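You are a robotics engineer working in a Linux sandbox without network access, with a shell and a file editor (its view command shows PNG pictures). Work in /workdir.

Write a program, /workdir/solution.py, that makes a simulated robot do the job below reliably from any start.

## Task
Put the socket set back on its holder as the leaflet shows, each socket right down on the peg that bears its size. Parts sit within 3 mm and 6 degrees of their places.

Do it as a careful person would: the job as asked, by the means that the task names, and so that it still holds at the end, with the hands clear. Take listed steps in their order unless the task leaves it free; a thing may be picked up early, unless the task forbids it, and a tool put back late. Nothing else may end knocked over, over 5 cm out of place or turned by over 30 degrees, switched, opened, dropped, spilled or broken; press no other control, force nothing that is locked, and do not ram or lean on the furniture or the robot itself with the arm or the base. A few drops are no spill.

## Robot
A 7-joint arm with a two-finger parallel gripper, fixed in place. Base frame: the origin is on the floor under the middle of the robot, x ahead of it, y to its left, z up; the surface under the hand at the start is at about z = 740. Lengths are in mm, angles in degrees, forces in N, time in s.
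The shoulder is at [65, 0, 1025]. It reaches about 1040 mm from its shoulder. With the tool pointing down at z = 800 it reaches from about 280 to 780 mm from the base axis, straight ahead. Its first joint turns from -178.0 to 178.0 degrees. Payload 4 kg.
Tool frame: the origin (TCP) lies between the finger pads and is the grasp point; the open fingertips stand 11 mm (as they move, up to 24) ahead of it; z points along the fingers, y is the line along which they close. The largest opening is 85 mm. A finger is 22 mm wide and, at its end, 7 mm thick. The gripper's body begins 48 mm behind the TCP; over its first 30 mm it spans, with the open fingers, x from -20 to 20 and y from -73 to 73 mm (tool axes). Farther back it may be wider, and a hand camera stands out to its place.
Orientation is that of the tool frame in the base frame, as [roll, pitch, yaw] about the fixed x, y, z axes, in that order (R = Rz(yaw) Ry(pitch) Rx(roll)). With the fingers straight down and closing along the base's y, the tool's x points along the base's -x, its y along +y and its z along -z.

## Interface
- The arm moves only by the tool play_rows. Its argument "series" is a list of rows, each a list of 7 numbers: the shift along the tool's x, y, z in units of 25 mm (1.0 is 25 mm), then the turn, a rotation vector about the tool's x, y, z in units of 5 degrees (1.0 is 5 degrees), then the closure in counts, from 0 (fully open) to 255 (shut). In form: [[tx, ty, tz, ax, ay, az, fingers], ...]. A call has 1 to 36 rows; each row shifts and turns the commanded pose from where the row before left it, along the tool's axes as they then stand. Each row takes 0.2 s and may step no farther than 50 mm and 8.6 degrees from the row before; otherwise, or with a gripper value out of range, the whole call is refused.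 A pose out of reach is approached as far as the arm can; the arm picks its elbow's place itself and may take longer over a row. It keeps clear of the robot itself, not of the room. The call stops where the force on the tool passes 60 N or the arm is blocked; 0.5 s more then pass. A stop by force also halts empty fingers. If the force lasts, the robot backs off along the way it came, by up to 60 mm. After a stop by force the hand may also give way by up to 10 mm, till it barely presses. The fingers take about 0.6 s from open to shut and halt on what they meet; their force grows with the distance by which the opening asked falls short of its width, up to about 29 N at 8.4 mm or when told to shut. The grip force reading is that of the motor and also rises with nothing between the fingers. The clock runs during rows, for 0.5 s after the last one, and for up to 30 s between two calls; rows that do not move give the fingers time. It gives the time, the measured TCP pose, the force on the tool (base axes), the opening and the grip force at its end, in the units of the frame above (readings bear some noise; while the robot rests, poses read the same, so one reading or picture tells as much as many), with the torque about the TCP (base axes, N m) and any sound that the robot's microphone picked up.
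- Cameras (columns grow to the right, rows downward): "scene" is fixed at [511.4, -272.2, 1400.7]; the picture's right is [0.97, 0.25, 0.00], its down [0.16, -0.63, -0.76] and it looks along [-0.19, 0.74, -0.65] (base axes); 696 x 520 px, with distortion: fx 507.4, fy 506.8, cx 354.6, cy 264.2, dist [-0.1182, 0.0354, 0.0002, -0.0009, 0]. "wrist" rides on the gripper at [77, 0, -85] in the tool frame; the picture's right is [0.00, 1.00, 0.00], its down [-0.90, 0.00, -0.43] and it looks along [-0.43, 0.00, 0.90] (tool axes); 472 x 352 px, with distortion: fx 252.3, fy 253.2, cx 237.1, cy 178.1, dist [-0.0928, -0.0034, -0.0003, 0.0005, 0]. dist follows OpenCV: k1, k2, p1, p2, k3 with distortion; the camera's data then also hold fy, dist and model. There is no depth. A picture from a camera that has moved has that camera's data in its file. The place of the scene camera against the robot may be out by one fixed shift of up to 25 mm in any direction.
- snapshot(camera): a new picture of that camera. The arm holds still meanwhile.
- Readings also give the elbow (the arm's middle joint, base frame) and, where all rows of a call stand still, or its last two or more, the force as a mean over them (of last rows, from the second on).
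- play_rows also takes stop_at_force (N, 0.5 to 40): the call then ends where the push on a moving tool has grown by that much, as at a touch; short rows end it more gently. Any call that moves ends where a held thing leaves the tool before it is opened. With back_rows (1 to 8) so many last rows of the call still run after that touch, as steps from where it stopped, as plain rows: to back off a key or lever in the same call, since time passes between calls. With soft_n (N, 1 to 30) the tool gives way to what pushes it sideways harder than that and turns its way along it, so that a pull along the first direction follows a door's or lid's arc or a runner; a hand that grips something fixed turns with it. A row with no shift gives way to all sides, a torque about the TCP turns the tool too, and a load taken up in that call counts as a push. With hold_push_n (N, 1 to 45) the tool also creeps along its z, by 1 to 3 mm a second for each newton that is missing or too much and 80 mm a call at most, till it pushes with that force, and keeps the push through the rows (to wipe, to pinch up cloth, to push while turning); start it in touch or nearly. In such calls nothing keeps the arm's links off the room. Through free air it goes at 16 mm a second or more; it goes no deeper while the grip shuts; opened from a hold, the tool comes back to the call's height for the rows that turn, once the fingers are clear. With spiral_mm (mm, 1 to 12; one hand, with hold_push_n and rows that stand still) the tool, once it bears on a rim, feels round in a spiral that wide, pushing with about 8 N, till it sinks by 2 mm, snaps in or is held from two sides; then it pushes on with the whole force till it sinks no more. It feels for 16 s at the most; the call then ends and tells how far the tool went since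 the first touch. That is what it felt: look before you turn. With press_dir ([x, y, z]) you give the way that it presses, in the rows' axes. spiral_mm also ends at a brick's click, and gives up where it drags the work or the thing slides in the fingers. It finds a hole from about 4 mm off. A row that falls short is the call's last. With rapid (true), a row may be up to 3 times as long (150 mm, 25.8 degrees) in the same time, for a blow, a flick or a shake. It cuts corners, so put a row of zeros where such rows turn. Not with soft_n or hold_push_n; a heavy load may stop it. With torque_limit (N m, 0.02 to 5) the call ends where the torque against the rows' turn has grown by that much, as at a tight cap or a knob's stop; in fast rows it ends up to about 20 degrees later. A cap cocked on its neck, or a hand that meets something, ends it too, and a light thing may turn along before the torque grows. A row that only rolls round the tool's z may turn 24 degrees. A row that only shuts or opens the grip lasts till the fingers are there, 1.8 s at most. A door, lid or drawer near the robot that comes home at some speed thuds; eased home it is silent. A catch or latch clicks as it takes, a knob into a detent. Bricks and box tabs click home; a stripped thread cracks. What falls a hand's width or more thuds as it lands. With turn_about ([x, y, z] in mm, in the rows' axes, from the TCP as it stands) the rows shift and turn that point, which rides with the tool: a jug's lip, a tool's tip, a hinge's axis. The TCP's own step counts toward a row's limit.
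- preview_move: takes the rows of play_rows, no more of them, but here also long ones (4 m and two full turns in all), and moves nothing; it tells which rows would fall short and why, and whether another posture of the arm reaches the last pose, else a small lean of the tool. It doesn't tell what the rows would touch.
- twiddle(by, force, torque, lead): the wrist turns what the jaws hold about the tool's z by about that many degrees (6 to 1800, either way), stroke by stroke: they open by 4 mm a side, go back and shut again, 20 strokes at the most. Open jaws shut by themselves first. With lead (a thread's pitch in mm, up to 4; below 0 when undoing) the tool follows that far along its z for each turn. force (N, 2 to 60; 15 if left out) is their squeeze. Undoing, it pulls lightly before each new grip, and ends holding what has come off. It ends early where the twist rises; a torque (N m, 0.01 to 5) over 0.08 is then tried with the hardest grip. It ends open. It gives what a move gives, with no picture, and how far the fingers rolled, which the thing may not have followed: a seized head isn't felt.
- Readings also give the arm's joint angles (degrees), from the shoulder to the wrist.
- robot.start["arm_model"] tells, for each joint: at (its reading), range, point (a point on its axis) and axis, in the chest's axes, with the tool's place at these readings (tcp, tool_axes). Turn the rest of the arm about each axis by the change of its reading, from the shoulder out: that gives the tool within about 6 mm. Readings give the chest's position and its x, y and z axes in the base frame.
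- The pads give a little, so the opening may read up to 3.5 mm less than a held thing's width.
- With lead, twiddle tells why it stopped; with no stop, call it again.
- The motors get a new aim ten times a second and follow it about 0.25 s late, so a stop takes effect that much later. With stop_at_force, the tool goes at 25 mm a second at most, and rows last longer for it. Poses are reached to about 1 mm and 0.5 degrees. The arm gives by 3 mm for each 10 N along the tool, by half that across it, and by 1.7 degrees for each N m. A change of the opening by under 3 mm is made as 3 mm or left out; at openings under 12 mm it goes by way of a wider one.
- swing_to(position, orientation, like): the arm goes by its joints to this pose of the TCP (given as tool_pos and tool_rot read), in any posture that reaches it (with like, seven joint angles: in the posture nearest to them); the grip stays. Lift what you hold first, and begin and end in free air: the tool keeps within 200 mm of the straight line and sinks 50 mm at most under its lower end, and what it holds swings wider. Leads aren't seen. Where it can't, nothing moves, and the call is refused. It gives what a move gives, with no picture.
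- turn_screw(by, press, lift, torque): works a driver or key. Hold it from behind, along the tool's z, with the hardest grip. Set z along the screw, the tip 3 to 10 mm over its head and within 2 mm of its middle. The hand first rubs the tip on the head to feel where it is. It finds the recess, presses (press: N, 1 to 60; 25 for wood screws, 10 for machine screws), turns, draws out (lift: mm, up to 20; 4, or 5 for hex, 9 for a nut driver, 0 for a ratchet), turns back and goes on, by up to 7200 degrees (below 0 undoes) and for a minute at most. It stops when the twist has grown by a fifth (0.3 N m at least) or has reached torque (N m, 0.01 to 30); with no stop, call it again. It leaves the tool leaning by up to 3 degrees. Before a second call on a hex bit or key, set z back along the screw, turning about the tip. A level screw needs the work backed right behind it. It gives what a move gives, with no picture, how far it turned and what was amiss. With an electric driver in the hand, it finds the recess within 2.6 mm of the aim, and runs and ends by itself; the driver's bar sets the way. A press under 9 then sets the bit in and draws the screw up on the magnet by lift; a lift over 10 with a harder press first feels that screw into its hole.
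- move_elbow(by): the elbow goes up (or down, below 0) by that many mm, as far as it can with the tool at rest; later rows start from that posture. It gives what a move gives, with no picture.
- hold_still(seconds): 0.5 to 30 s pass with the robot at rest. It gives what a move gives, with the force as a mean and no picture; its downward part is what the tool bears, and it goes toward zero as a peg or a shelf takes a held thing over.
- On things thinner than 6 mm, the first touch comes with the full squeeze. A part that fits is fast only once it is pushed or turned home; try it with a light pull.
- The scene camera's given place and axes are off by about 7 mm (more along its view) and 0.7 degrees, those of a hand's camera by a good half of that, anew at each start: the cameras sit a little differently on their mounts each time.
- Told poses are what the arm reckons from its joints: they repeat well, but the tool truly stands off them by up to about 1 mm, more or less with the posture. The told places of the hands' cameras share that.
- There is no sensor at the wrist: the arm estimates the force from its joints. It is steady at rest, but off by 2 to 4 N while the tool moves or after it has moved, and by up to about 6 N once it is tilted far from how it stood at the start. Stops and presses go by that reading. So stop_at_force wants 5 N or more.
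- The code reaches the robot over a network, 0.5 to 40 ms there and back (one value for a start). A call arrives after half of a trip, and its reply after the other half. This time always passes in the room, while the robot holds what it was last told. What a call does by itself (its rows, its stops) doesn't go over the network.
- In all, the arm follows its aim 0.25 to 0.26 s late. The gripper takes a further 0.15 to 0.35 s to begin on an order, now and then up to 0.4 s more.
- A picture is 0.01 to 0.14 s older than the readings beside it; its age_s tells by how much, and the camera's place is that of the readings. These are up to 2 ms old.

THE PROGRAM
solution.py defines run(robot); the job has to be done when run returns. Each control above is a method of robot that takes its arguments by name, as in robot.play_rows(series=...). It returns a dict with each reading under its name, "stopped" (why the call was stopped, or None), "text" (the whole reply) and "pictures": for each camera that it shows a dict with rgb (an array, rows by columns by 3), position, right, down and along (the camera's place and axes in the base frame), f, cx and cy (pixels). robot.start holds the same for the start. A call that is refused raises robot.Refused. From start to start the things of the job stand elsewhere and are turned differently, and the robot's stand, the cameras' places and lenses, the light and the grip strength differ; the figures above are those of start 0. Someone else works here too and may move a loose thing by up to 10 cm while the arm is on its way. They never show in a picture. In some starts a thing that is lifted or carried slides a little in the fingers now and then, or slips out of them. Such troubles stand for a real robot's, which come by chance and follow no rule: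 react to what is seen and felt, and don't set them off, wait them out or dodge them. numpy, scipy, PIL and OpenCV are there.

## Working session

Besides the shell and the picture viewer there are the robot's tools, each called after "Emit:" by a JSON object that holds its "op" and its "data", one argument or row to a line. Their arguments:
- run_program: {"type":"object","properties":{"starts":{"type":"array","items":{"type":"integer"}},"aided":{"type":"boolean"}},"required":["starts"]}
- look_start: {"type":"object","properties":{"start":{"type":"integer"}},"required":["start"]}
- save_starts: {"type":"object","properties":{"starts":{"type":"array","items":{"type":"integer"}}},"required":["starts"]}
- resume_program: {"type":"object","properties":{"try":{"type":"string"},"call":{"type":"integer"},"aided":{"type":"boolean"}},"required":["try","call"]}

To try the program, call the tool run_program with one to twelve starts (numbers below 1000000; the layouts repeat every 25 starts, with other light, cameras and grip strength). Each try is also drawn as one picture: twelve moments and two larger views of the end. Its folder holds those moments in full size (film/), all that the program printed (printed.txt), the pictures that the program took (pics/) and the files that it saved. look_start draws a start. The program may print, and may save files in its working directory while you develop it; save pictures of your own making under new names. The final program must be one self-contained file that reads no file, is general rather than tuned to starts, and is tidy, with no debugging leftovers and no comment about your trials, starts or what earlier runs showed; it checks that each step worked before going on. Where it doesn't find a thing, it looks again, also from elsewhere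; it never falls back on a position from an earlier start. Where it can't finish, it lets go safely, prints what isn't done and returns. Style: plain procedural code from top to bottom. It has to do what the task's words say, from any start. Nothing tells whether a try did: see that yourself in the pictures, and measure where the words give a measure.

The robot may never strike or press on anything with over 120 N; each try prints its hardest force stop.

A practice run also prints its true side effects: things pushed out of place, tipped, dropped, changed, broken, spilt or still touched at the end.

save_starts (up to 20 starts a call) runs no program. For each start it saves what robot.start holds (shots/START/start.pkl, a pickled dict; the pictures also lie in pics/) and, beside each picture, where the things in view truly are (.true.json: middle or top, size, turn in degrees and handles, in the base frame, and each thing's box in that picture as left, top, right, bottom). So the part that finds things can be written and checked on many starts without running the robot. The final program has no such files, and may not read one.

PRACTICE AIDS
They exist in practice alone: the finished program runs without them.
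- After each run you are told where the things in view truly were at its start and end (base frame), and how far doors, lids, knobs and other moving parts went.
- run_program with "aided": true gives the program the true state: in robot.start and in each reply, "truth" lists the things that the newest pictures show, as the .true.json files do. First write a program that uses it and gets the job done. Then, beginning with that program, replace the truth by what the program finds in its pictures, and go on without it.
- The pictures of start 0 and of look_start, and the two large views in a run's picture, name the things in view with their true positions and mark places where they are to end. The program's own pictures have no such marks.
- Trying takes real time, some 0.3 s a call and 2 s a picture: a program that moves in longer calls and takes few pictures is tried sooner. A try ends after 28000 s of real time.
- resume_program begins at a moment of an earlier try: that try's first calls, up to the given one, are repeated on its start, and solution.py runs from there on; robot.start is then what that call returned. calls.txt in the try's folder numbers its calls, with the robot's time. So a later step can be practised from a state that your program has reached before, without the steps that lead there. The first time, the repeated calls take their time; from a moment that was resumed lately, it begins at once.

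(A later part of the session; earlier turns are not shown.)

```bash
cd /workdir && cat runs/013_start1/log.txt | cut -c1-260
```

```text
[44|51] survey True holder [274.78, 630.82, -44.88] mount [3.03, 0.9, -1.2, 0.09, 0.04, -0.22] missing []
[50|85] measure_part 75 mm extension 3 views true-est [-1.7, -1.0, 0.5] yaw 0 tilt 0
[52|87] plan_grasp tilt 0 q [106.0, -0.0, 36.0, -45.0] open 30 gap 29.7
[57|94] fit_in_hand d [2.1, 0.8, -9.2] r [-0.0, 3.0, -1.4] score 0.81 open 16.1 tq [0.12, 0.06, -0.04] F [0.7, -0.4, -1.3] pic 28 true-est [-0.7, -1.0, 0.5] yaw 0 tilt 0
[57|94] take True opening 16.1
[59|100] fit_in_hand d [2.2, 0.1, -3.8] r [0.0, -2.5, -0.9] score 0.95 open 16.1 tq [-0.03, -0.14, -0.03] F [-1.6, 0.6, -3.9] pic 29 true-est [0.9, -1.3, 0.1] yaw -0 tilt 0
[61|103] press 18 left -0.2 F [-2.8, -6.5, 16.1] open 16.1 xy [-0.5, 0.4]
[64|105] put_on_holder True true-est [0.8, -0.5, 0.5] yaw -0 tilt 0
[64|105] put_back 75 mm extension True

[70|114] measure_part 125 mm extension 3 views true-est [1.2, -1.4, 0.5] yaw -1 tilt 0
[72|116] plan_grasp tilt 0 q [67.0, -0.0, 63.0, -69.0] open 30 gap 40.0
[77|125] fit_in_hand d [-5.5, 0.4, 5.9] r [0.0, 2.2, 1.1] score 0.82 open 16.1 tq [0.04, -0.2, -0.06] F [-1.7, -0.2, -2.3] pic 36 true-est [1.2, -1.4, 0.5] yaw -1 tilt 0
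[77|125] take True opening 16.1
[79|128] fit_in_hand d [6.7, 0.2, 2.2] r [0.0, -4.9, -1.1] score 0.90 open 16.1 tq [-0.14, -0.03, -0.08] F [-1.1, 1.1, -3.2] pic 37 true-est [1.5, -1.0, 0.5] yaw -1 tilt 0
[81|131] press 18 left 0.1 F [-1.3, -4.2, 12.8] open 16.1 xy [0.8, 1.1]
[84|134] put_on_holder True true-est [1.2, -1.8, 0.5] yaw -1 tilt 0
[84|134] put_back 125 mm extension True

[92|146] measure_part deep 14 socket 4 views true-est [-0.4, -1.4, 0.0] yaw 1 tilt 0
[94|147] plan_grasp tilt 0 q [82.0, -0.0, 51.0, -77.0] open 36 gap 27.5
[99|154] fit_in_hand d [-3.6, 0.1, 4.6] r [-0.0, 1.4, -1.0] score 1.16 open 22.1 tq [0.16, 0.27, -0.07] F [0.7, -0.8, -0.9] pic 45 true-est [-0.4, -1.4, 0.0] yaw 1 tilt 0
[99|154] take True opening 22.1
[101|162] fit_in_hand d [-4.4, 0.1, 5.3] r [-0.0, 0.8, -1.6] score 1.16 open 22.1 tq [-0.09, -0.02, 0.07] F [-0.4, 0.2, -2.8] pic 46 true-est [0.9, -1.0, -0.0] yaw 1 tilt 0
[103|164] press 18 left 0.5 F [-2.1, -5.3, 11.3] open 22.1 xy [-0.4, 0.4]
[106|167] put_on_holder True true-est [0.9, -0.7, 1.0] yaw 1 tilt 1
[106|167] put_back deep 14 socket True

[114|179] measure_part deep 18 socket 4 views true-est [0.7, -0.4, 0.0] yaw -1 tilt 0
[116|181] plan_grasp tilt 0 q [72.0, -0.0, 57.0, -32.0] open 40 gap 39.2
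[121|186] fit_in_hand d [-3.1, 0.2, 4.2] r [0.0, 1.1, 0.6] score 1.50 open 25.9 tq [0.07, -0.17, -0.15] F [-1.1, -0.5, -0.6] pic 54 true-est [0.7, -0.4, 0.0] yaw -1 tilt 0
[121|186] take True opening 25.9
[123|191] fit_in_hand d [-7.0, -0.0, 7.1] r [-0.1, -4.7, 2.4] score 0.94 open 25.9 tq [0.07, 0.15, -0.04] F [-0.2, -0.9, -2.0] pic 55 true-est [0.5, -0.4, 0.2] yaw -0 tilt 0
[125|193] press 18 left 1.5 F [-2.3, -4.8, 12.7] open 25.9 xy [-0.3, 0.1]
[126|196] press 18 left -1.4 F [-2.4, -8.1, 16.8] open 25.9 xy [-0.7, 0.6]
[129|199] put_on_holder True true-est [0.7, -0.6, 0.0] yaw 1 tilt 0
[129|199] put_back deep 18 socket True

[137|209] measure_part deep 21 socket 4 views true-est [-0.0, -0.7, 0.0] yaw 0 tilt 0
[139|211] plan_grasp tilt 0 q [66.0, -0.0, 60.0, -15.0] open 44 gap 23.3
[144|217] fit_in_hand d [-2.2, 0.8, 3.6] r [-0.0, 0.8, -0.2] score 1.24 open 29.5 tq [0.27, -0.02, -0.01] F [-0.6, -1.3, 0.1] pic 63 true-est [1.0, -1.7, 0.0] yaw 0 tilt 0
[144|217] take True opening 29.5
[146|222] fit_in_hand d [-2.7, 0.9, 3.5] r [-0.0, 0.8, -0.1] score 1.31 open 29.5 tq [0.09, 0.4, 0.02] F [2.3, -0.8, -2.8] pic 64 true-est [1.3, -0.3, 0.2] yaw 0 tilt 0
[148|225] press 18 left 4.7 F [-4.9, -4.8, 14.0] open 29.5 xy [-1.2, 1.6]
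[149|228] press 18 left -1.2 F [-4.5, -2.9, 12.9] open 29.5 xy [-1.8, 2.8]
[152|231] put_on_holder True true-est [0.3, 0.7, 1.0] yaw -0 tilt 3
[152|231] put_back deep 21 socket True

[160|241] measure_part deep 24 socket 4 views true-est [0.5, -0.8, 0.0] yaw 1 tilt 0
[162|242] plan_grasp tilt 0 q [47.0, -0.0, 70.0, -53.0] open 48 gap 40.0
[167|249] fit_in_hand d [-2.8, -0.1, 3.6] r [-0.0, 1.0, -2.0] score 1.62 open 34.0 tq [-0.11, 0.04, 0.01] F [-0.8, 0.8, -1.2] pic 72 true-est [0.5, -0.8, 0.0] yaw 1 tilt 0
[167|249] take True opening 34.0
[169|254] fit_in_hand d [-2.5, -0.0, 3.1] r [-0.0, 0.7, -1.4] score 1.30 open 34.0 tq [0.17, 0.05, -0.08] F [-0.7, -1.2, -3.0] pic 73 true-est [0.4, -1.2, 0.0] yaw 1 tilt 0
[171|256] press 18 left 0.1 F [-2.7, -3.1, 10.0] open 34.0 xy [-0.4, 0.6]
[174|259] put_on_holder True true-est [0.5, -0.7, 0.0] yaw -0 tilt 1
[174|259] put_back deep 24 socket True

[182|271] measure_part deep 27 socket 4 views true-est [0.4, -1.0, 0.0] yaw 0 tilt 0
[184|272] plan_grasp tilt 5 q [37.0, 0.0, 71.0, -4.0] open 52 gap 9.3
[189|279] fit_in_hand d [-1.6, -0.1, 1.8] r [0.0, 0.2, -0.4] score 1.26 open 37.9 tq [-0.29, 0.12, 0.02] F [-0.1, 1.7, -0.9] pic 81 true-est [0.4, -1.0, 0.0] yaw 0 tilt 0
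[189|279] take True opening 37.9
[191|282] fit_in_hand d [-2.1, 0.1, 2.4] r [-0.0, 1.3, 0.1] score 1.36 open 37.9 tq [-0.01, 0.14, -0.09] F [-0.6, -0.2, -3.3] pic 82 true-est [0.6, -1.1, 0.3] yaw 0 tilt 1
[193|285] press 18 left 4.6 F [-4.4, -1.8, 12.4] open 37.9 xy [-0.8, 2.2]
[194|288] press 18 left -0.3 F [-6.6, -3.5, 16.5] open 37.9 xy [-0.7, 2.1]
[197|291] put_on_holder True true-est [0.0, -0.4, 0.0] yaw -0 tilt 1
[197|291] put_back deep 27 socket True

[205|301] measure_part deep 32 socket 4 views true-est [-0.6, -0.2, 0.0] yaw 0 tilt 0
[207|303] plan_grasp tilt 0 q [129.0, -0.0, 24.0, -73.0] open 58 gap 33.5
[212|311] fit_in_hand d [-2.0, 0.6, 2.1] r [0.0, 0.6, 0.7] score 1.21 open 43.9 tq [-0.03, 0.06, -0.04] F [0.6, 0.6, -2.0] pic 90 true-est [-0.6, -0.2, 0.0] yaw 0 tilt 0
[212|311] take True opening 43.9
[214|314] fit_in_hand d [-1.7, -0.2, 1.6] r [-0.0, 1.1, -0.4] score 1.11 open 43.9 tq [-0.02, -0.24, -0.13] F [-2.3, 0.2, -4.7] pic 91 true-est [0.6, -0.8, 0.7] yaw 1 tilt 0
[216|317] press 18 left 4.3 F [-2.8, -4.8, 11.1] open 43.9 xy [1.0, -0.3]
[217|320] press 18 left -0.2 F [-4.7, -5.8, 15.0] open 43.9 xy [1.2, -0.3]
[220|322] put_on_holder True true-est [0.8, -0.3, 1.0] yaw -0 tilt 2
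[220|322] put_back deep 32 socket True

[227|335] measure_part adaptor 3 views true-est [1.2, -0.8, 0.0] yaw -1 tilt 0
[229|338] plan_grasp tilt 5 q [102.0, -7.0, 33.0, 59.0] open 37 gap 10.3
[234|346] fit_in_hand d [-0.7, -0.0, -0.3] r [-0.1, -0.4, 1.0] score 0.74 open 22.8 tq [-0.27, -0.2, 0.05] F [-2.0, 1.4, 0.2] pic 98 true-est [1.2, 0.2, 0.0] yaw -2 tilt 0
[234|346] take True opening 22.8
[236|353] fit_in_hand d [-10.5, 0.5, 8.6] r [0.0, -7.4, -0.1] score 0.96 open 22.8 tq [-0.2, -0.06, -0.04] F [-0.8, 1.3, -1.7] pic 99 true-est [0.2, -1.3, 0.3] yaw -1 tilt 0
[238|356] press 18 left -0.1 F [-2.1, -5.6, 16.5] open 22.8 xy [1.1, 0.1]
[241|358] put_on_holder True true-est [0.6, -0.4, 0.0] yaw -1 tilt 0
[241|358] put_back adaptor True

[249|370] measure_part plug socket 4 views true-est [1.2, -0.3, 0.0] yaw -1 tilt 0
[251|372] plan_grasp tilt 20 q [34.0, 13.0, 60.0, -39.0] open 37 gap 29.7
[256|378] fit_in_hand d [-0.7, 1.0, -2.4] r [0.0, -1.9, 0.0] score 0.75 open 22.8 tq [-0.09, 0.1, -0.16] F [-0.5, 0.7, 0.4] pic 107 true-est [1.2, -1.3, 0.0] yaw -1 tilt 0
[256|378] take True opening 22.8
[258|382] fit_in_hand d [-5.2, -0.1, 2.6] r [0.5, -5.8, -1.2] score 0.77 open 22.8 tq [-0.11, -0.14, -0.1] F [-1.5, 0.4, -1.6] pic 108 true-est [1.8, -0.3, 0.2] yaw -1 tilt 0
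[260|384] press 18 left 3.2 F [-0.7, -2.2, 13.6] open 22.3 xy [-0.6, 1.1]
[261|387] press 18 left -0.6 F [-4.1, -4.4, 16.9] open 22.8 xy [-0.7, 2.1]
[264|390] put_on_holder True true-est [1.1, 0.2, 0.0] yaw -2 tilt 2
[264|390] put_back plug socket True

[272|402] measure_part short 14 socket 4 views true-est [0.3, -1.3, 0.0] yaw -0 tilt 0
[274|403] plan_grasp tilt 0 q [58.0, -0.0, 62.0, 20.0] open 36 gap 15.1
[279|408] fit_in_hand d [1.1, 0.4, 0.0] r [-0.0, -1.1, 0.6] score 0.92 open 21.6 tq [0.13, 0.24, -0.1] F [0.7, -0.7, -0.4] pic 116 true-est [0.3, -1.3, 0.0] yaw -0 tilt 0
[279|408] take True opening 21.6
[281|413] fit_in_hand d [-0.5, -0.0, 1.7] r [-0.0, -1.7, 0.8] score 1.13 open 21.6 tq [0.25, 0.05, -0.16] F [-1.2, -1.2, -0.2] pic 117 true-est [0.8, -0.3, -0.8] yaw 0 tilt 0
[283|415] press 18 left 5.1 F [-3.5, -7.7, 16.2] open 21.6 xy [-0.8, -0.4]
[284|418] press 18 left 0.3 F [-2.9, -9.9, 16.7] open 21.6 xy [-0.6, -0.4]
[287|421] put_on_holder True true-est [0.7, -0.6, 0.0] yaw -1 tilt 0
[287|421] put_back short 14 socket True

[295|433] measure_part short 18 socket 4 views true-est [0.5, -0.4, 0.0] yaw -1 tilt 0
[297|434] plan_grasp tilt 0 q [80.0, -0.0, 49.0, -71.0] open 40 gap 10.2
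[302|441] fit_in_hand d [-2.7, -0.1, 4.0] r [-0.0, 2.5, -1.0] score 1.16 open 25.9 tq [-0.36, 0.21, 0.01] F [1.2, 2.2, -0.4] pic 125 true-est [0.5, -0.4, 0.0] yaw -1 tilt 0
[302|441] take True opening 25.9
[304|447] fit_in_hand d [-2.6, -0.3, 4.1] r [0.0, 1.2, 2.5] score 1.30 open 25.9 tq [0.01, 0.21, 0.02] F [1.3, -0.6, -1.1] pic 126 true-est [0.2, -0.2, -0.0] yaw -1 tilt 0
[306|450] press 18 left 3.9 F [-2.4, -4.3, 15.0] open 25.9 xy [0.1, -0.1]
[307|453] press 18 left -0.1 F [-4.7, -6.9, 17.6] open 25.9 xy [0.1, 0.0]
[310|456] put_on_holder True true-est [0.5, -0.5, 0.0] yaw -0 tilt 0
[310|456] put_back short 18 socket True

[318|465] measure_part short 21 socket 4 views true-est [0.3, -1.0, 0.0] yaw 0 tilt 0
[320|467] plan_grasp tilt 0 q [97.0, -0.0, 39.0, -70.0] open 44 gap 15.6
[325|475] fit_in_hand d [-1.8, -0.4, 2.8] r [-0.0, 2.1, -1.4] score 1.21 open 29.5 tq [0.03, -0.03, -0.06] F [-0.8, -0.5, 0.4] pic 134 true-est [0.3, 0.0, 0.0] yaw 0 tilt 0
[325|475] take True opening 29.5
[326|475]   CALL play_rows stopped in row 4: the held thing left the tool; the commanded pose is now the measured one [0.8, -0.6, 0.0] []
[326|476] put_on_holder False 
[362|513] search_for short 21 socket False  pic 152
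[362|513] put_back short 21 socket False

[370|531] measure_part short 24 socket 4 views true-est [0.5, -0.5, 0.0] yaw 1 tilt 0
[372|534] plan_grasp tilt 5 q [28.0, 1.0, 74.0, -7.0] open 48 gap 15.0
[377|540] fit_in_hand d [-2.8, 0.1, 3.9] r [0.1, 1.9, -1.1] score 1.20 open 34.0 tq [-0.25, 0.0, -0.04] F [-1.0, 1.6, 0.1] pic 159 true-est [1.5, -0.5, 0.0] yaw 1 tilt 0
[377|540] take True opening 34.0
[378|540]   CALL play_rows stopped in row 5: the held thing left the tool; the commanded pose is now the measured one [0.3, 0.6, 0.3] []
[378|542] put_on_holder False 
[414|576] search_for short 24 socket False  pic 177
[414|576] put_back short 24 socket False

[422|592] measure_part short 27 socket 4 views true-est [-0.5, -0.8, 0.0] yaw 1 tilt 0
[424|594] plan_grasp tilt 0 q [125.0, -0.0, 22.0, 15.0] open 52 gap 16.2
[429|600] fit_in_hand d [-1.4, -0.2, 1.9] r [-0.0, 1.4, -1.3] score 1.40 open 37.9 tq [0.26, 0.29, -0.1] F [0.8, -1.5, -1.2] pic 184 true-est [-0.5, 0.2, 0.0] yaw 1 tilt 0
[429|600] take True opening 37.9
[431|603] fit_in_hand d [-2.1, -0.2, 2.2] r [-0.0, 1.2, -1.2] score 1.60 open 37.9 tq [0.12, 0.21, -0.08] F [0.2, -0.7, -3.2] pic 185 true-est [-0.4, -0.4, 0.1] yaw 1 tilt 0
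[433|606] press 18 left 2.4 F [-1.2, -2.2, 9.8] open 37.9 xy [0.5, 0.1]
[434|609] press 18 left -0.7 F [-2.8, -5.0, 17.6] open 37.9 xy [0.8, 0.6]
[437|612] put_on_holder True true-est [-0.1, -0.3, 0.0] yaw -0 tilt 0
[437|612] put_back short 27 socket True

[445|624] measure_part short 32 socket 4 views true-est [1.1, -0.4, 0.0] yaw 0 tilt 0
[447|626] plan_grasp tilt 5 q [63.0, 4.0, 55.0, -38.0] open 58 gap 15.7
[452|633] fit_in_hand d [3.9, -0.4, -3.1] r [0.0, 3.7, -0.2] score 1.12 open 43.9 tq [0.2, 0.09, -0.02] F [0.4, -1.4, -1.7] pic 193 true-est [1.1, -0.4, 0.0] yaw 0 tilt 0
[452|633] take True opening 43.9
[454|638] fit_in_hand d [-0.9, 0.5, 1.6] r [-0.1, -0.4, 1.0] score 1.33 open 43.9 tq [0.08, 0.03, 0.06] F [-0.5, -0.9, -2.8] pic 194 true-est [0.7, -0.8, -0.3] yaw -0 tilt 1
[456|641] press 18 left 4.3 F [-3.6, -2.7, 13.2] open 42.4 xy [-0.2, 0.2]
[457|644] press 18 left 2.0 F [-3.6, -4.0, 12.2] open 42.4 xy [-0.1, 0.4]
[458|646] press 28 left 1.8 F [-4.9, -6.8, 27.7] open 42.8 xy [0.0, 0.6]
[461|649] put_on_holder True true-est [-0.3, -0.3, 0.0] yaw -0 tilt 0
[461|649] put_back short 32 socket True

[467|656] measure_tool ratchet [192.0, -213.9] 1.1 
[469|659] plan_grasp NONE
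[469|659] put_back ratchet False

[475|668] measure_tool spinner [79.9, -268.3] 179.4 
[477|671] plan_grasp tilt 0 q [115.0, -0.0, 27.0, 54.0] open 40 gap 5.4
[482|678] fit_in_hand d [1.4, 3.2, 1.7] r [-3.0, -16.2, 20.6] score 0.41 open 26.8 tq [0.02, 0.1, -0.01] F [0.3, -0.3, -1.5] pic 205 
[482|678] take True opening 26.8
[484|684] fit_in_hand d [8.3, 3.1, -4.7] r [-1.7, -9.2, 20.7] score 0.20 open 26.8 tq [0.06, 0.11, -0.12] F [0.3, 0.1, -1.4] pic 206 
[486|687] press 18 left 0.2 F [-0.6, -5.1, 16.7] open 26.8 xy [0.3, 1.1]
[489|690] put_on_holder True 
[489|690] put_back spinner True
```

```bash
cd /workdir && for s in 3 5; do echo == $s; grep -E "fit_in_hand|CALL|search_for|NONE|False|ratchet|spinner|press 28" runs/013_start$s/log.txt | sed -E 's/ tq .*pic / pic /' | cut -c1-170; done; ls runs/013_start1 runs/013_start1/pics | head -30
```

```text
== 3
[61|100] fit_in_hand d [-4.1, 0.3, 5.3] r [0.1, 1.3, 4.1] score 0.79 open 16.0 pic 28 true-est [1.3, 1.1, 0.5] yaw 0 tilt 0
[64|106] fit_in_hand d [-3.2, -0.2, 4.4] r [0.0, 1.9, 1.0] score 1.09 open 16.0 pic 29 true-est [0.9, 1.2, 0.6] yaw 0 tilt 0
[86|135] fit_in_hand d [0.3, 1.0, 0.1] r [0.0, 0.2, 0.7] score 0.97 open 16.0 pic 36 true-est [0.8, -0.1, 0.5] yaw 2 tilt 0
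[88|140] fit_in_hand d [5.6, 0.3, -4.8] r [0.0, -2.8, -0.5] score 0.77 open 16.0 pic 37 true-est [-0.1, 1.0, -0.6] yaw 1 tilt 0
[109|164] fit_in_hand d [-1.1, 0.7, 1.9] r [-0.0, 0.2, -0.4] score 1.03 open 22.4 pic 45 true-est [0.7, 0.3, 0.0] yaw 1 tilt 0
[111|169] fit_in_hand d [7.0, 0.4, -5.2] r [-0.2, 8.4, -2.5] score 0.91 open 22.4 pic 46 true-est [0.3, 1.0, -0.1] yaw 1 tilt 1
[131|191] fit_in_hand d [-1.5, 0.4, 2.5] r [-0.0, 0.2, 0.6] score 1.10 open 25.6 pic 54 true-est [0.4, 1.4, 0.0] yaw 0 tilt 0
[133|198] fit_in_hand d [-0.4, 0.6, 1.1] r [-0.0, -0.6, 1.9] score 0.76 open 25.6 pic 55 true-est [-0.2, 0.7, 0.1] yaw -0 tilt 0
[153|220] fit_in_hand d [-2.3, 1.1, 2.9] r [0.0, 0.8, 3.0] score 0.73 open 29.6 pic 63 true-est [1.0, 0.8, 0.0] yaw 2 tilt 1
[155|224] fit_in_hand d [1.3, 0.7, -0.5] r [0.0, -1.6, -1.3] score 0.77 open 29.6 pic 64 true-est [0.6, 0.0, -0.1] yaw 2 tilt 1
[175|251] fit_in_hand d [1.5, 0.4, -1.5] r [-0.0, 4.6, -1.1] score 0.95 open 33.6 pic 72 true-est [-0.4, 0.4, 0.0] yaw -0 tilt 0
[177|255] fit_in_hand d [-1.0, 0.9, 1.0] r [-0.0, -0.6, 1.0] score 0.96 open 33.6 pic 73 true-est [-0.0, 1.2, 0.3] yaw 0 tilt 0
[198|286] fit_in_hand d [-1.6, 0.3, 2.8] r [-0.0, 0.6, -0.8] score 1.04 open 37.6 pic 81 true-est [-0.2, 1.2, 0.0] yaw 0 tilt 0
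[200|294] fit_in_hand d [0.1, 0.6, 0.8] r [-0.0, -0.2, -0.6] score 1.09 open 37.6 pic 82 true-est [-0.0, -0.0, -0.1] yaw 0 tilt 0
[220|317] fit_in_hand d [-2.2, 0.2, 2.8] r [-0.0, 1.0, -0.2] score 1.48 open 44.1 pic 90 true-est [0.9, -0.0, 0.0] yaw 0 tilt 0
[222|321] fit_in_hand d [-1.4, -0.3, 1.5] r [-0.0, 0.2, -0.2] score 0.83 open 44.1 pic 91 true-est [1.1, 0.3, -0.4] yaw 0 tilt 0
[226|330] press 28 left -2.9 F [-11.6, 3.8, 22.1] open 44.1 xy [-0.7, 0.4]
[242|354] fit_in_hand d [-10.4, 0.3, 4.8] r [-0.2, -16.9, 0.8] score 0.80 open 22.8 pic 98 true-est [0.6, 0.8, 0.0] yaw -1 tilt 0
[244|358] fit_in_hand d [-0.2, -0.1, 0.0] r [-0.1, -1.8, 1.0] score 0.77 open 22.8 pic 99 true-est [-0.2, 0.6, 0.5] yaw -1 tilt 0
[264|384] fit_in_hand d [-3.1, 0.6, 4.9] r [-0.0, 1.9, -1.9] score 1.13 open 22.8 pic 107 true-est [0.2, 1.5, 0.0] yaw 2 tilt 0
[266|386] fit_in_hand d [-1.1, 0.7, 2.4] r [-0.0, 1.8, -1.8] score 1.10 open 22.8 pic 108 true-est [1.2, 1.3, 0.2] yaw 1 tilt 0
[287|412] fit_in_hand d [4.5, 1.3, -3.9] r [-0.1, 6.5, -1.1] score 0.93 open 22.0 pic 116 true-est [0.8, -0.7, 0.0] yaw -1 tilt 0
[289|417] fit_in_hand d [4.4, 0.9, -3.8] r [0.0, 7.3, 0.4] score 1.00 open 22.0 pic 117 true-est [0.6, 0.3, 0.8] yaw -2 tilt 0
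[309|442] fit_in_hand d [-3.5, 0.5, 4.3] r [0.0, 2.7, 0.6] score 1.20 open 26.0 pic 125 true-est [0.2, 0.8, -0.0] yaw -1 tilt 0
[311|448] fit_in_hand d [-0.8, 1.0, 1.0] r [-0.1, -2.2, 4.8] score 0.88 open 26.0 pic 126 true-est [0.8, 1.0, 0.2] yaw -1 tilt 0
[331|473] fit_in_hand d [3.6, 1.0, -2.5] r [-0.0, 8.6, 1.5] score 0.86 open 30.0 pic 134 true-est [-0.2, 0.0, -0.0] yaw -1 tilt 0
[333|477] fit_in_hand d [4.5, 0.4, -3.8] r [0.0, 8.8, -3.1] score 0.82 open 30.0 pic 135 true-est [-0.0, 0.7, -0.3] yaw -1 tilt 0
[354|511] fit_in_hand d [-2.8, 0.5, 3.2] r [0.1, 1.4, 0.8] score 1.20 open 34.0 pic 143 true-est [0.4, 0.3, 0.0] yaw 0 tilt 0
[356|517] fit_in_hand d [-2.0, 0.2, 2.4] r [0.1, 1.4, 0.4] score 1.19 open 34.0 pic 144 true-est [0.6, -0.3, 0.3] yaw -0 tilt 0
[366|534] measure_part short 27 socket 2 views NONE
[376|545] search_for short 27 socket True [373.5, -200.2, 740.0] pic 152
[392|564] fit_in_hand d [-0.6, 0.4, 1.0] r [0.0, 5.2, -0.6] score 0.93 open 37.6 pic 159 true-est [0.5, 0.0, 0.0] yaw -1 tilt 0
[394|567] fit_in_hand d [-1.2, 0.5, 1.5] r [-0.2, -0.6, 2.0] score 1.16 open 37.6 pic 160 true-est [0.0, 0.4, -0.2] yaw -1 tilt 0
[416|599] fit_in_hand d [2.1, 0.4, -1.9] r [-0.1, 4.3, 1.7] score 0.92 open 42.4 pic 168 true-est [-0.7, 0.8, 0.0] yaw -1 tilt 0
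[418|605] fit_in_hand d [2.4, 0.5, -2.1] r [-0.1, 2.4, 1.0] score 0.92 open 42.4 pic 169 true-est [0.8, 0.1, 0.3] yaw -1 tilt 0
[431|624] measure_tool ratchet [172.1, -216.6] -1.8 
[438|635] fit_in_hand d [3.9, 2.9, -6.9] r [-0.2, -1.6, 20.8] score 0.08 open 13.7 pic 176 
[440|637] fit_in_hand d [4.5, 5.0, 3.9] r [-0.8, -4.5, 20.8] score 0.15 open 13.7 pic 177 
[445|642] put_back ratchet True
[452|654] measure_tool spinner [183.4, -278.2] -173.5 
[459|663] fit_in_hand d [-2.1, -2.6, -2.4] r [2.0, -8.5, 20.7] score 0.09 open 26.8 pic 184 
[461|670] fit_in_hand d [-1.6, -1.7, -1.7] r [3.1, -2.3, 20.5] score 0.17 open 26.8 pic 185 
[466|675] put_back spinner True
== 5
[58|96] fit_in_hand d [0.8, 0.6, -4.7] r [0.1, 9.0, 1.6] score 0.61 open 16.4 pic 28 true-est [1.3, 0.5, 0.5] yaw -5 tilt 0
[60|102] fit_in_hand d [-2.8, 0.3, 3.4] r [-0.0, 0.2, -6.3] score 0.75 open 16.4 pic 29 true-est [0.9, 1.0, 0.8] yaw -4 tilt 0
[78|126] fit_in_hand d [1.1, 0.4, 0.3] r [0.0, -0.2, -0.4] score 0.80 open 16.0 pic 36 true-est [-0.1, 0.2, 0.5] yaw -1 tilt 0
[80|130] fit_in_hand d [-2.0, 0.8, 2.7] r [-0.0, 2.2, -1.0] score 0.94 open 16.0 pic 37 true-est [0.4, 0.2, 0.2] yaw -1 tilt 0
[100|154] fit_in_hand d [-2.1, -0.2, 3.9] r [0.0, 1.1, 0.0] score 1.28 open 22.4 pic 45 true-est [-0.3, 0.3, 0.0] yaw 1 tilt 0
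[102|158] fit_in_hand d [-7.2, -0.1, 7.8] r [-0.1, -6.0, 2.0] score 0.94 open 22.4 pic 46 true-est [-1.4, 0.5, 0.1] yaw 1 tilt 0
[122|180] fit_in_hand d [-1.2, 0.1, 2.5] r [0.0, 0.0, 1.4] score 1.20 open 26.0 pic 54 true-est [-0.2, 0.3, 0.0] yaw -1 tilt 0
[124|184] fit_in_hand d [-5.1, 0.1, 4.7] r [0.0, -5.4, -0.7] score 0.80 open 26.0 pic 55 true-est [-0.4, 0.2, 0.2] yaw -1 tilt 1
[145|210] fit_in_hand d [-1.9, 0.9, 3.2] r [-0.0, 0.6, -0.1] score 1.17 open 30.0 pic 63 true-est [-0.1, 0.7, 0.0] yaw 0 tilt 0
[147|214] fit_in_hand d [-1.9, 0.5, 2.9] r [0.1, -3.0, -2.1] score 0.85 open 30.0 pic 64 true-est [-0.4, 0.3, 0.1] yaw 0 tilt 0
[168|241] fit_in_hand d [-1.0, 0.3, 1.9] r [-0.0, -0.4, -0.7] score 1.22 open 33.6 pic 72 true-est [-0.7, -0.4, 0.0] yaw 2 tilt 0
[170|248] fit_in_hand d [-1.7, 0.1, 2.5] r [-0.0, 0.6, -1.6] score 0.83 open 33.6 pic 73 true-est [-0.1, 1.4, 0.0] yaw 2 tilt 0
[174|256] press 28 left -20.3 F [-4.9, -8.4, 18.5] open 33.2 xy [0.4, -1.4]
[193|283] fit_in_hand d [-5.0, 0.6, 5.6] r [0.0, -1.1, -0.4] score 1.51 open 36.8 pic 81 true-est [-0.2, 0.4, 0.0] yaw 0 tilt 0
[195|288] fit_in_hand d [-1.3, 1.1, 1.6] r [0.0, -0.3, -2.2] score 1.05 open 36.8 pic 82 true-est [-0.5, -0.0, 0.4] yaw 0 tilt 0
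[216|316] fit_in_hand d [-2.3, 0.7, 1.9] r [0.0, 1.0, 0.0] score 0.95 open 44.0 pic 90 true-est [-0.2, 0.8, 0.0] yaw -1 tilt 0
[218|320] fit_in_hand d [-2.4, 0.8, 1.7] r [0.0, 1.1, -0.0] score 1.05 open 44.0 pic 91 true-est [-0.5, -0.0, 0.6] yaw -1 tilt 0
[222|328] press 28 left -19.5 F [-4.7, -5.1, 17.2] open 44.0 xy [2.3, 0.1]
[238|357] fit_in_hand d [-6.6, 0.7, 6.2] r [0.2, -2.8, -0.9] score 0.97 open 22.8 pic 98 true-est [0.4, 0.6, 0.0] yaw 1 tilt 0
[240|361] fit_in_hand d [-0.6, 1.3, 2.2] r [0.3, -1.4, -1.5] score 0.82 open 22.8 pic 99 true-est [0.5, 0.0, 0.2] yaw 1 tilt 0
[261|393] fit_in_hand d [-3.7, 0.4, 5.1] r [-0.0, 1.9, -1.0] score 1.08 open 22.8 pic 107 true-est [-0.3, 1.0, 0.0] yaw 1 tilt 0
[263|397] fit_in_hand d [-8.5, 0.6, 8.3] r [-0.0, -4.9, 0.5] score 0.96 open 22.8 pic 108 true-est [0.1, -0.2, 0.2] yaw 1 tilt 0
[284|426] fit_in_hand d [-3.4, 0.8, 4.4] r [0.0, 2.6, 0.4] score 1.13 open 21.6 pic 116 true-est [0.1, 0.5, 0.0] yaw -1 tilt 0
[286|431] fit_in_hand d [-4.4, 1.0, 5.4] r [0.0, 1.7, 0.4] score 1.07 open 21.6 pic 117 true-est [0.9, -0.4, -0.9] yaw -1 tilt 0
[306|454] fit_in_hand d [-1.9, 1.0, 3.4] r [-0.0, 2.0, -0.3] score 1.13 open 26.0 pic 125 true-est [0.9, 0.1, 0.0] yaw 0 tilt 0
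[308|458] fit_in_hand d [-3.3, 0.5, 4.6] r [-0.0, 1.4, -0.4] score 1.32 open 26.0 pic 126 true-est [-0.1, 1.0, 0.4] yaw 0 tilt 0
[329|487] fit_in_hand d [-2.2, 0.7, 4.2] r [0.0, 2.1, 0.1] score 0.90 open 29.5 pic 134 true-est [1.3, 1.2, -0.0] yaw -1 tilt 0
[331|492] fit_in_hand d [-6.8, 0.5, 7.0] r [0.1, -8.0, -1.9] score 0.88 open 29.5 pic 135 true-est [0.9, 0.5, 0.5] yaw -1 tilt 0
[335|500] press 28 left -0.6 F [-6.2, -7.6, 27.0] open 29.5 xy [-0.2, 0.6]
[353|532] fit_in_hand d [-0.8, 1.1, 2.8] r [-0.1, 2.2, -0.3] score 1.19 open 34.0 pic 143 true-est [-0.3, 0.8, 0.0] yaw 1 tilt 0
[355|537] fit_in_hand d [-0.5, 1.5, 2.5] r [-0.6, 1.0, -1.7] score 1.18 open 34.0 pic 144 true-est [0.4, 0.6, -0.4] yaw 1 tilt 0
[376|566] fit_in_hand d [-2.0, 0.5, 2.5] r [0.0, 1.3, -0.6] score 1.41 open 37.7 pic 152 true-est [0.3, 0.4, 0.0] yaw 1 tilt 0
[378|570] fit_in_hand d [-0.9, 0.1, 1.4] r [0.1, -1.1, -1.3] score 1.24 open 37.7 pic 153 true-est [0.1, 0.6, 0.0] yaw 1 tilt 0
[398|594] fit_in_hand d [-2.2, 0.6, 2.7] r [-0.1, 2.2, 1.2] score 1.04 open 42.4 pic 161 true-est [-0.1, 0.8, 0.0] yaw -0 tilt 0
[400|598] fit_in_hand d [-1.8, 0.1, 2.2] r [0.1, -1.1, -0.9] score 1.29 open 42.4 pic 162 true-est [0.1, 0.0, -0.3] yaw 0 tilt 0
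[404|606] press 28 left -0.2 F [-6.5, -5.8, 24.9] open 42.8 xy [-0.0, 1.5]
[413|616] measure_tool ratchet [162.0, -218.7] 4.5 
[420|628] fit_in_hand d [5.0, 4.7, -3.8] r [-0.9, -5.0, 20.7] score 0.09 open 13.6 pic 169 
[422|630] fit_in_hand d [2.9, 4.8, -1.8] r [-0.9, -5.0, 20.7] score 0.07 open 13.6 pic 170 
[427|636] put_back ratchet True
[433|642] measure_tool spinner [167.4, -290.3] 173.3 
[440|651] fit_in_hand d [1.7, 2.7, 1.3] r [-1.7, -8.6, 20.7] score 0.21 open 26.7 pic 177 
[443|660] fit_in_hand d [5.6, 3.2, -2.1] r [-0.4, -1.5, 20.8] score 0.07 open 26.7 pic 178 
[448|666] put_back spinner True
runs/013_start1:
calls.txt
film
film.png
log.txt
pics
printed.txt
solution.py

runs/013_start1/pics:
000_scene.json
000_scene.png
000_wrist.json
000_wrist.png
002_wrist.json
002_wrist.png
005_wrist.json
005_wrist.png
008_wrist.json
008_wrist.png
010_wrist.json
010_wrist.png
013_wrist.json
013_wrist.png
015_wrist.json
015_wrist.png
017_wrist.json
017_wrist.png
020_wrist.json
020_wrist.png
```

```bash
cd /workdir && sed -n '/measure_part deep 24/,/put_back deep 24/p;/measure_part deep 32/,/put_back deep 32/p;/measure_tool ratchet/,$p' runs/013_start5/log.txt | cut -c1-220; echo; sed -n '/measure_part deep 32/,/put_back deep 32/p;/measure_tool ratchet/,$p' runs/013_start3/log.txt | cut -c1-220; grep -h "^\[.*press" runs/013_start{3,5}/log.txt | awk '{print $3,$5}' | tr '\n' ';'; sed -n '322,330p' runs/013_start1/calls.txt
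```

```text
[161|233] measure_part deep 24 socket 4 views true-est [-0.7, -0.4, 0.0] yaw 2 tilt 0
[163|235] plan_grasp tilt 0 q [37.0, -0.0, 76.0, 26.0] open 48 gap 40.0
[168|241] fit_in_hand d [-1.0, 0.3, 1.9] r [-0.0, -0.4, -0.7] score 1.22 open 33.6 tq [-0.35, -0.41, 0.26] F [-2.2, 1.9, 1.3] pic 72 true-est [-0.7, -0.4, 0.0] yaw 2 tilt 0
[168|241] take True opening 33.6
[170|248] fit_in_hand d [-1.7, 0.1, 2.5] r [-0.0, 0.6, -1.6] score 0.83 open 33.6 tq [-0.06, -0.38, 0.05] F [-1.3, -0.7, -1.5] pic 73 true-est [-0.1, 1.4, 0.0] yaw 2 tilt 0
[172|250] press 18 left 6.4 F [-2.8, -4.8, 14.3] open 33.6 xy [0.8, -0.7]
[173|253] press 18 left 1.9 F [-3.2, -6.3, 14.6] open 33.6 xy [2.3, -1.5]
[174|256] press 28 left -20.3 F [-4.9, -8.4, 18.5] open 33.2 xy [0.4, -1.4]
[177|259] put_on_holder True true-est [0.3, -0.2, 0.0] yaw 4 tilt 0
[177|259] put_back deep 24 socket True
[209|306] measure_part deep 32 socket 4 views true-est [-0.2, 0.8, 0.0] yaw -1 tilt 0
[211|308] plan_grasp tilt 0 q [128.0, -0.0, 25.0, -80.0] open 58 gap 20.4
[216|316] fit_in_hand d [-2.3, 0.7, 1.9] r [0.0, 1.0, 0.0] score 0.95 open 44.0 tq [-0.13, -0.33, 0.22] F [-1.5, -0.4, -0.2] pic 90 true-est [-0.2, 0.8, 0.0] yaw -1 tilt 0
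[216|316] take True opening 44.0
[218|320] fit_in_hand d [-2.4, 0.8, 1.7] r [0.0, 1.1, -0.0] score 1.05 open 44.0 tq [-0.13, -0.42, 0.12] F [-0.4, 1.2, -3.5] pic 91 true-est [-0.5, -0.0, 0.6] yaw -1 tilt 0
[220|322] press 18 left 6.1 F [-0.3, -3.6, 11.9] open 44.0 xy [1.0, 0.4]
[221|325] press 18 left 1.1 F [-2.1, -1.3, 14.0] open 44.0 xy [2.7, 0.2]
[222|328] press 28 left -19.5 F [-4.7, -5.1, 17.2] open 44.0 xy [2.3, 0.1]
[225|331] put_on_holder True true-est [-0.2, 0.4, 0.0] yaw 3 tilt 0
[225|331] put_back deep 32 socket True
[413|616] measure_tool ratchet [162.0, -218.7] 4.5 
[415|620] plan_grasp tilt 0 q [113.0, -0.0, 29.0, 71.0] open 19.0 gap 3.4
[420|628] fit_in_hand d [5.0, 4.7, -3.8] r [-0.9, -5.0, 20.7] score 0.09 open 13.6 tq [0.05, -0.47, 0.27] F [-2.9, 0.4, 1.2] pic 169 
[420|628] take True opening 13.6
[422|630] fit_in_hand d [2.9, 4.8, -1.8] r [-0.9, -5.0, 20.7] score 0.07 open 13.6 tq [0.11, -0.24, -0.04] F [-1.8, -0.3, -2.1] pic 170 
[424|632] press 18 left 0.3 F [-1.8, -2.0, 6.8] open 13.6 xy [0.7, -0.3]
[427|636] put_on_holder True 
[427|636] put_back ratchet True

[433|642] measure_tool spinner [167.4, -290.3] 173.3 
[435|644] plan_grasp tilt 0 q [128.0, -0.0, 19.0, 60.0] open 40 gap 5.4
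[440|651] fit_in_hand d [1.7, 2.7, 1.3] r [-1.7, -8.6, 20.7] score 0.21 open 26.7 tq [0.1, 0.0, 0.0] F [0.5, -0.5, 0.9] pic 177 
[440|651] take True opening 26.7
[443|660] fit_in_hand d [5.6, 3.2, -2.1] r [-0.4, -1.5, 20.8] score 0.07 open 26.7 tq [0.17, -0.44, 0.05] F [-1.7, -1.2, -0.2] pic 178 
[445|663] press 18 left -0.4 F [-2.1, -1.6, 9.8] open 26.7 xy [-0.2, 0.3]
[448|666] put_on_holder True 
[448|666] put_back spinner True


[213|308] measure_part deep 32 socket 4 views true-est [0.9, -0.0, 0.0] yaw 0 tilt 0
[215|310] plan_grasp tilt 0 q [114.0, -0.0, 33.0, 47.0] open 58 gap 40.0
[220|317] fit_in_hand d [-2.2, 0.2, 2.8] r [-0.0, 1.0, -0.2] score 1.48 open 44.1 tq [-0.22, -0.11, -0.1] F [-0.7, 1.0, 0.1] pic 90 true-est [0.9, -0.0, 0.0] yaw 0 tilt 0
[220|317] take True opening 44.1
[222|321] fit_in_hand d [-1.4, -0.3, 1.5] r [-0.0, 0.2, -0.2] score 0.83 open 44.1 tq [-0.32, 0.29, 0.01] F [0.6, 0.9, -3.4] pic 91 true-est [1.1, 0.3, -0.4] yaw 0 tilt 0
[224|324] press 18 left 7.0 F [-4.8, 2.0, 13.4] open 44.1 xy [-0.7, 0.1]
[225|326] press 18 left 2.8 F [-5.9, 2.6, 11.8] open 44.1 xy [-0.8, 0.0]
[226|330] press 28 left -2.9 F [-11.6, 3.8, 22.1] open 44.1 xy [-0.7, 0.4]
[229|332] put_on_holder True true-est [-0.3, 1.3, 0.0] yaw 1 tilt 0
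[229|332] put_back deep 32 socket True
[431|624] measure_tool ratchet [172.1, -216.6] -1.8 
[433|627] plan_grasp tilt 0 q [130.0, -0.0, 18.0, 77.0] open 19.0 gap 1.4
[438|635] fit_in_hand d [3.9, 2.9, -6.9] r [-0.2, -1.6, 20.8] score 0.08 open 13.7 tq [-0.29, 0.22, -0.03] F [-1.8, 0.9, -1.3] pic 176 
[438|635] take True opening 13.7
[440|637] fit_in_hand d [4.5, 5.0, 3.9] r [-0.8, -4.5, 20.8] score 0.15 open 13.7 tq [-0.09, 0.29, -0.14] F [1.0, 1.4, -5.4] pic 177 
[442|640] press 18 left 0.4 F [-2.1, 1.4, 11.8] open 13.7 xy [-0.3, -0.5]
[445|642] put_on_holder True 
[445|642] put_back ratchet True

[452|654] measure_tool spinner [183.4, -278.2] -173.5 
[454|656] plan_grasp tilt -10 q [141.0, -43.0, 14.0, -34.0] open 34 gap 5.9
[459|663] fit_in_hand d [-2.1, -2.6, -2.4] r [2.0, -8.5, 20.7] score 0.09 open 26.8 tq [-0.32, 0.17, -0.02] F [0.2, 1.5, 0.5] pic 184 
[459|663] take True opening 26.8
[461|670] fit_in_hand d [-1.6, -1.7, -1.7] r [3.1, -2.3, 20.5] score 0.17 open 26.8 tq [-0.07, 0.09, -0.06] F [0.6, -0.6, -0.1] pic 185 
[463|672] press 18 left 0.0 F [-2.9, 0.2, 17.9] open 26.8 xy [0.3, 0.8]
[466|675] put_on_holder True 
[466|675] put_back spinner True

18 -0.2;18 0.1;18 -0.1;18 0.5;18 0.4;18 4.9;18 0.1;18 0.4;18 7.0;18 2.8;28 -2.9;18 -0.3;18 6.1;18 -0.4;18 -0.2;18 -0.1;18 4.9;18 -0.1;18 5.5;18 0.6;18 2.2;18 -0.1;18 4.8;18 0.8;18 0.4;18 0.0;18 -1.0;18 -0.4;18 -0.3;18 3.9;18 -2.3;18 5.3;18 -0.5;18 6.4;18 1.9;28 -20.3;18 4.5;18 -0.3;18 6.1;18 1.1;28 -19.5;18 -0.6;18 2.3;18 -1.8;18 0.3;18 5.4;18 -0.1;18 6.2;18 3.8;28 -0.6;18 5.4;18 0.1;18 0.1;18 6.1;18 1.8;28 -0.2;18 0.3;18 -0.4;322 470.6 s snapshot
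323 472.9 s play_rows
324 474.8 s play_rows
325 474.8 s snapshot
326 476.1 s play_rows
327 480.8 s play_rows
328 480.8 s snapshot
329 482.4 s play_rows
330 482.4 s snapshot
```

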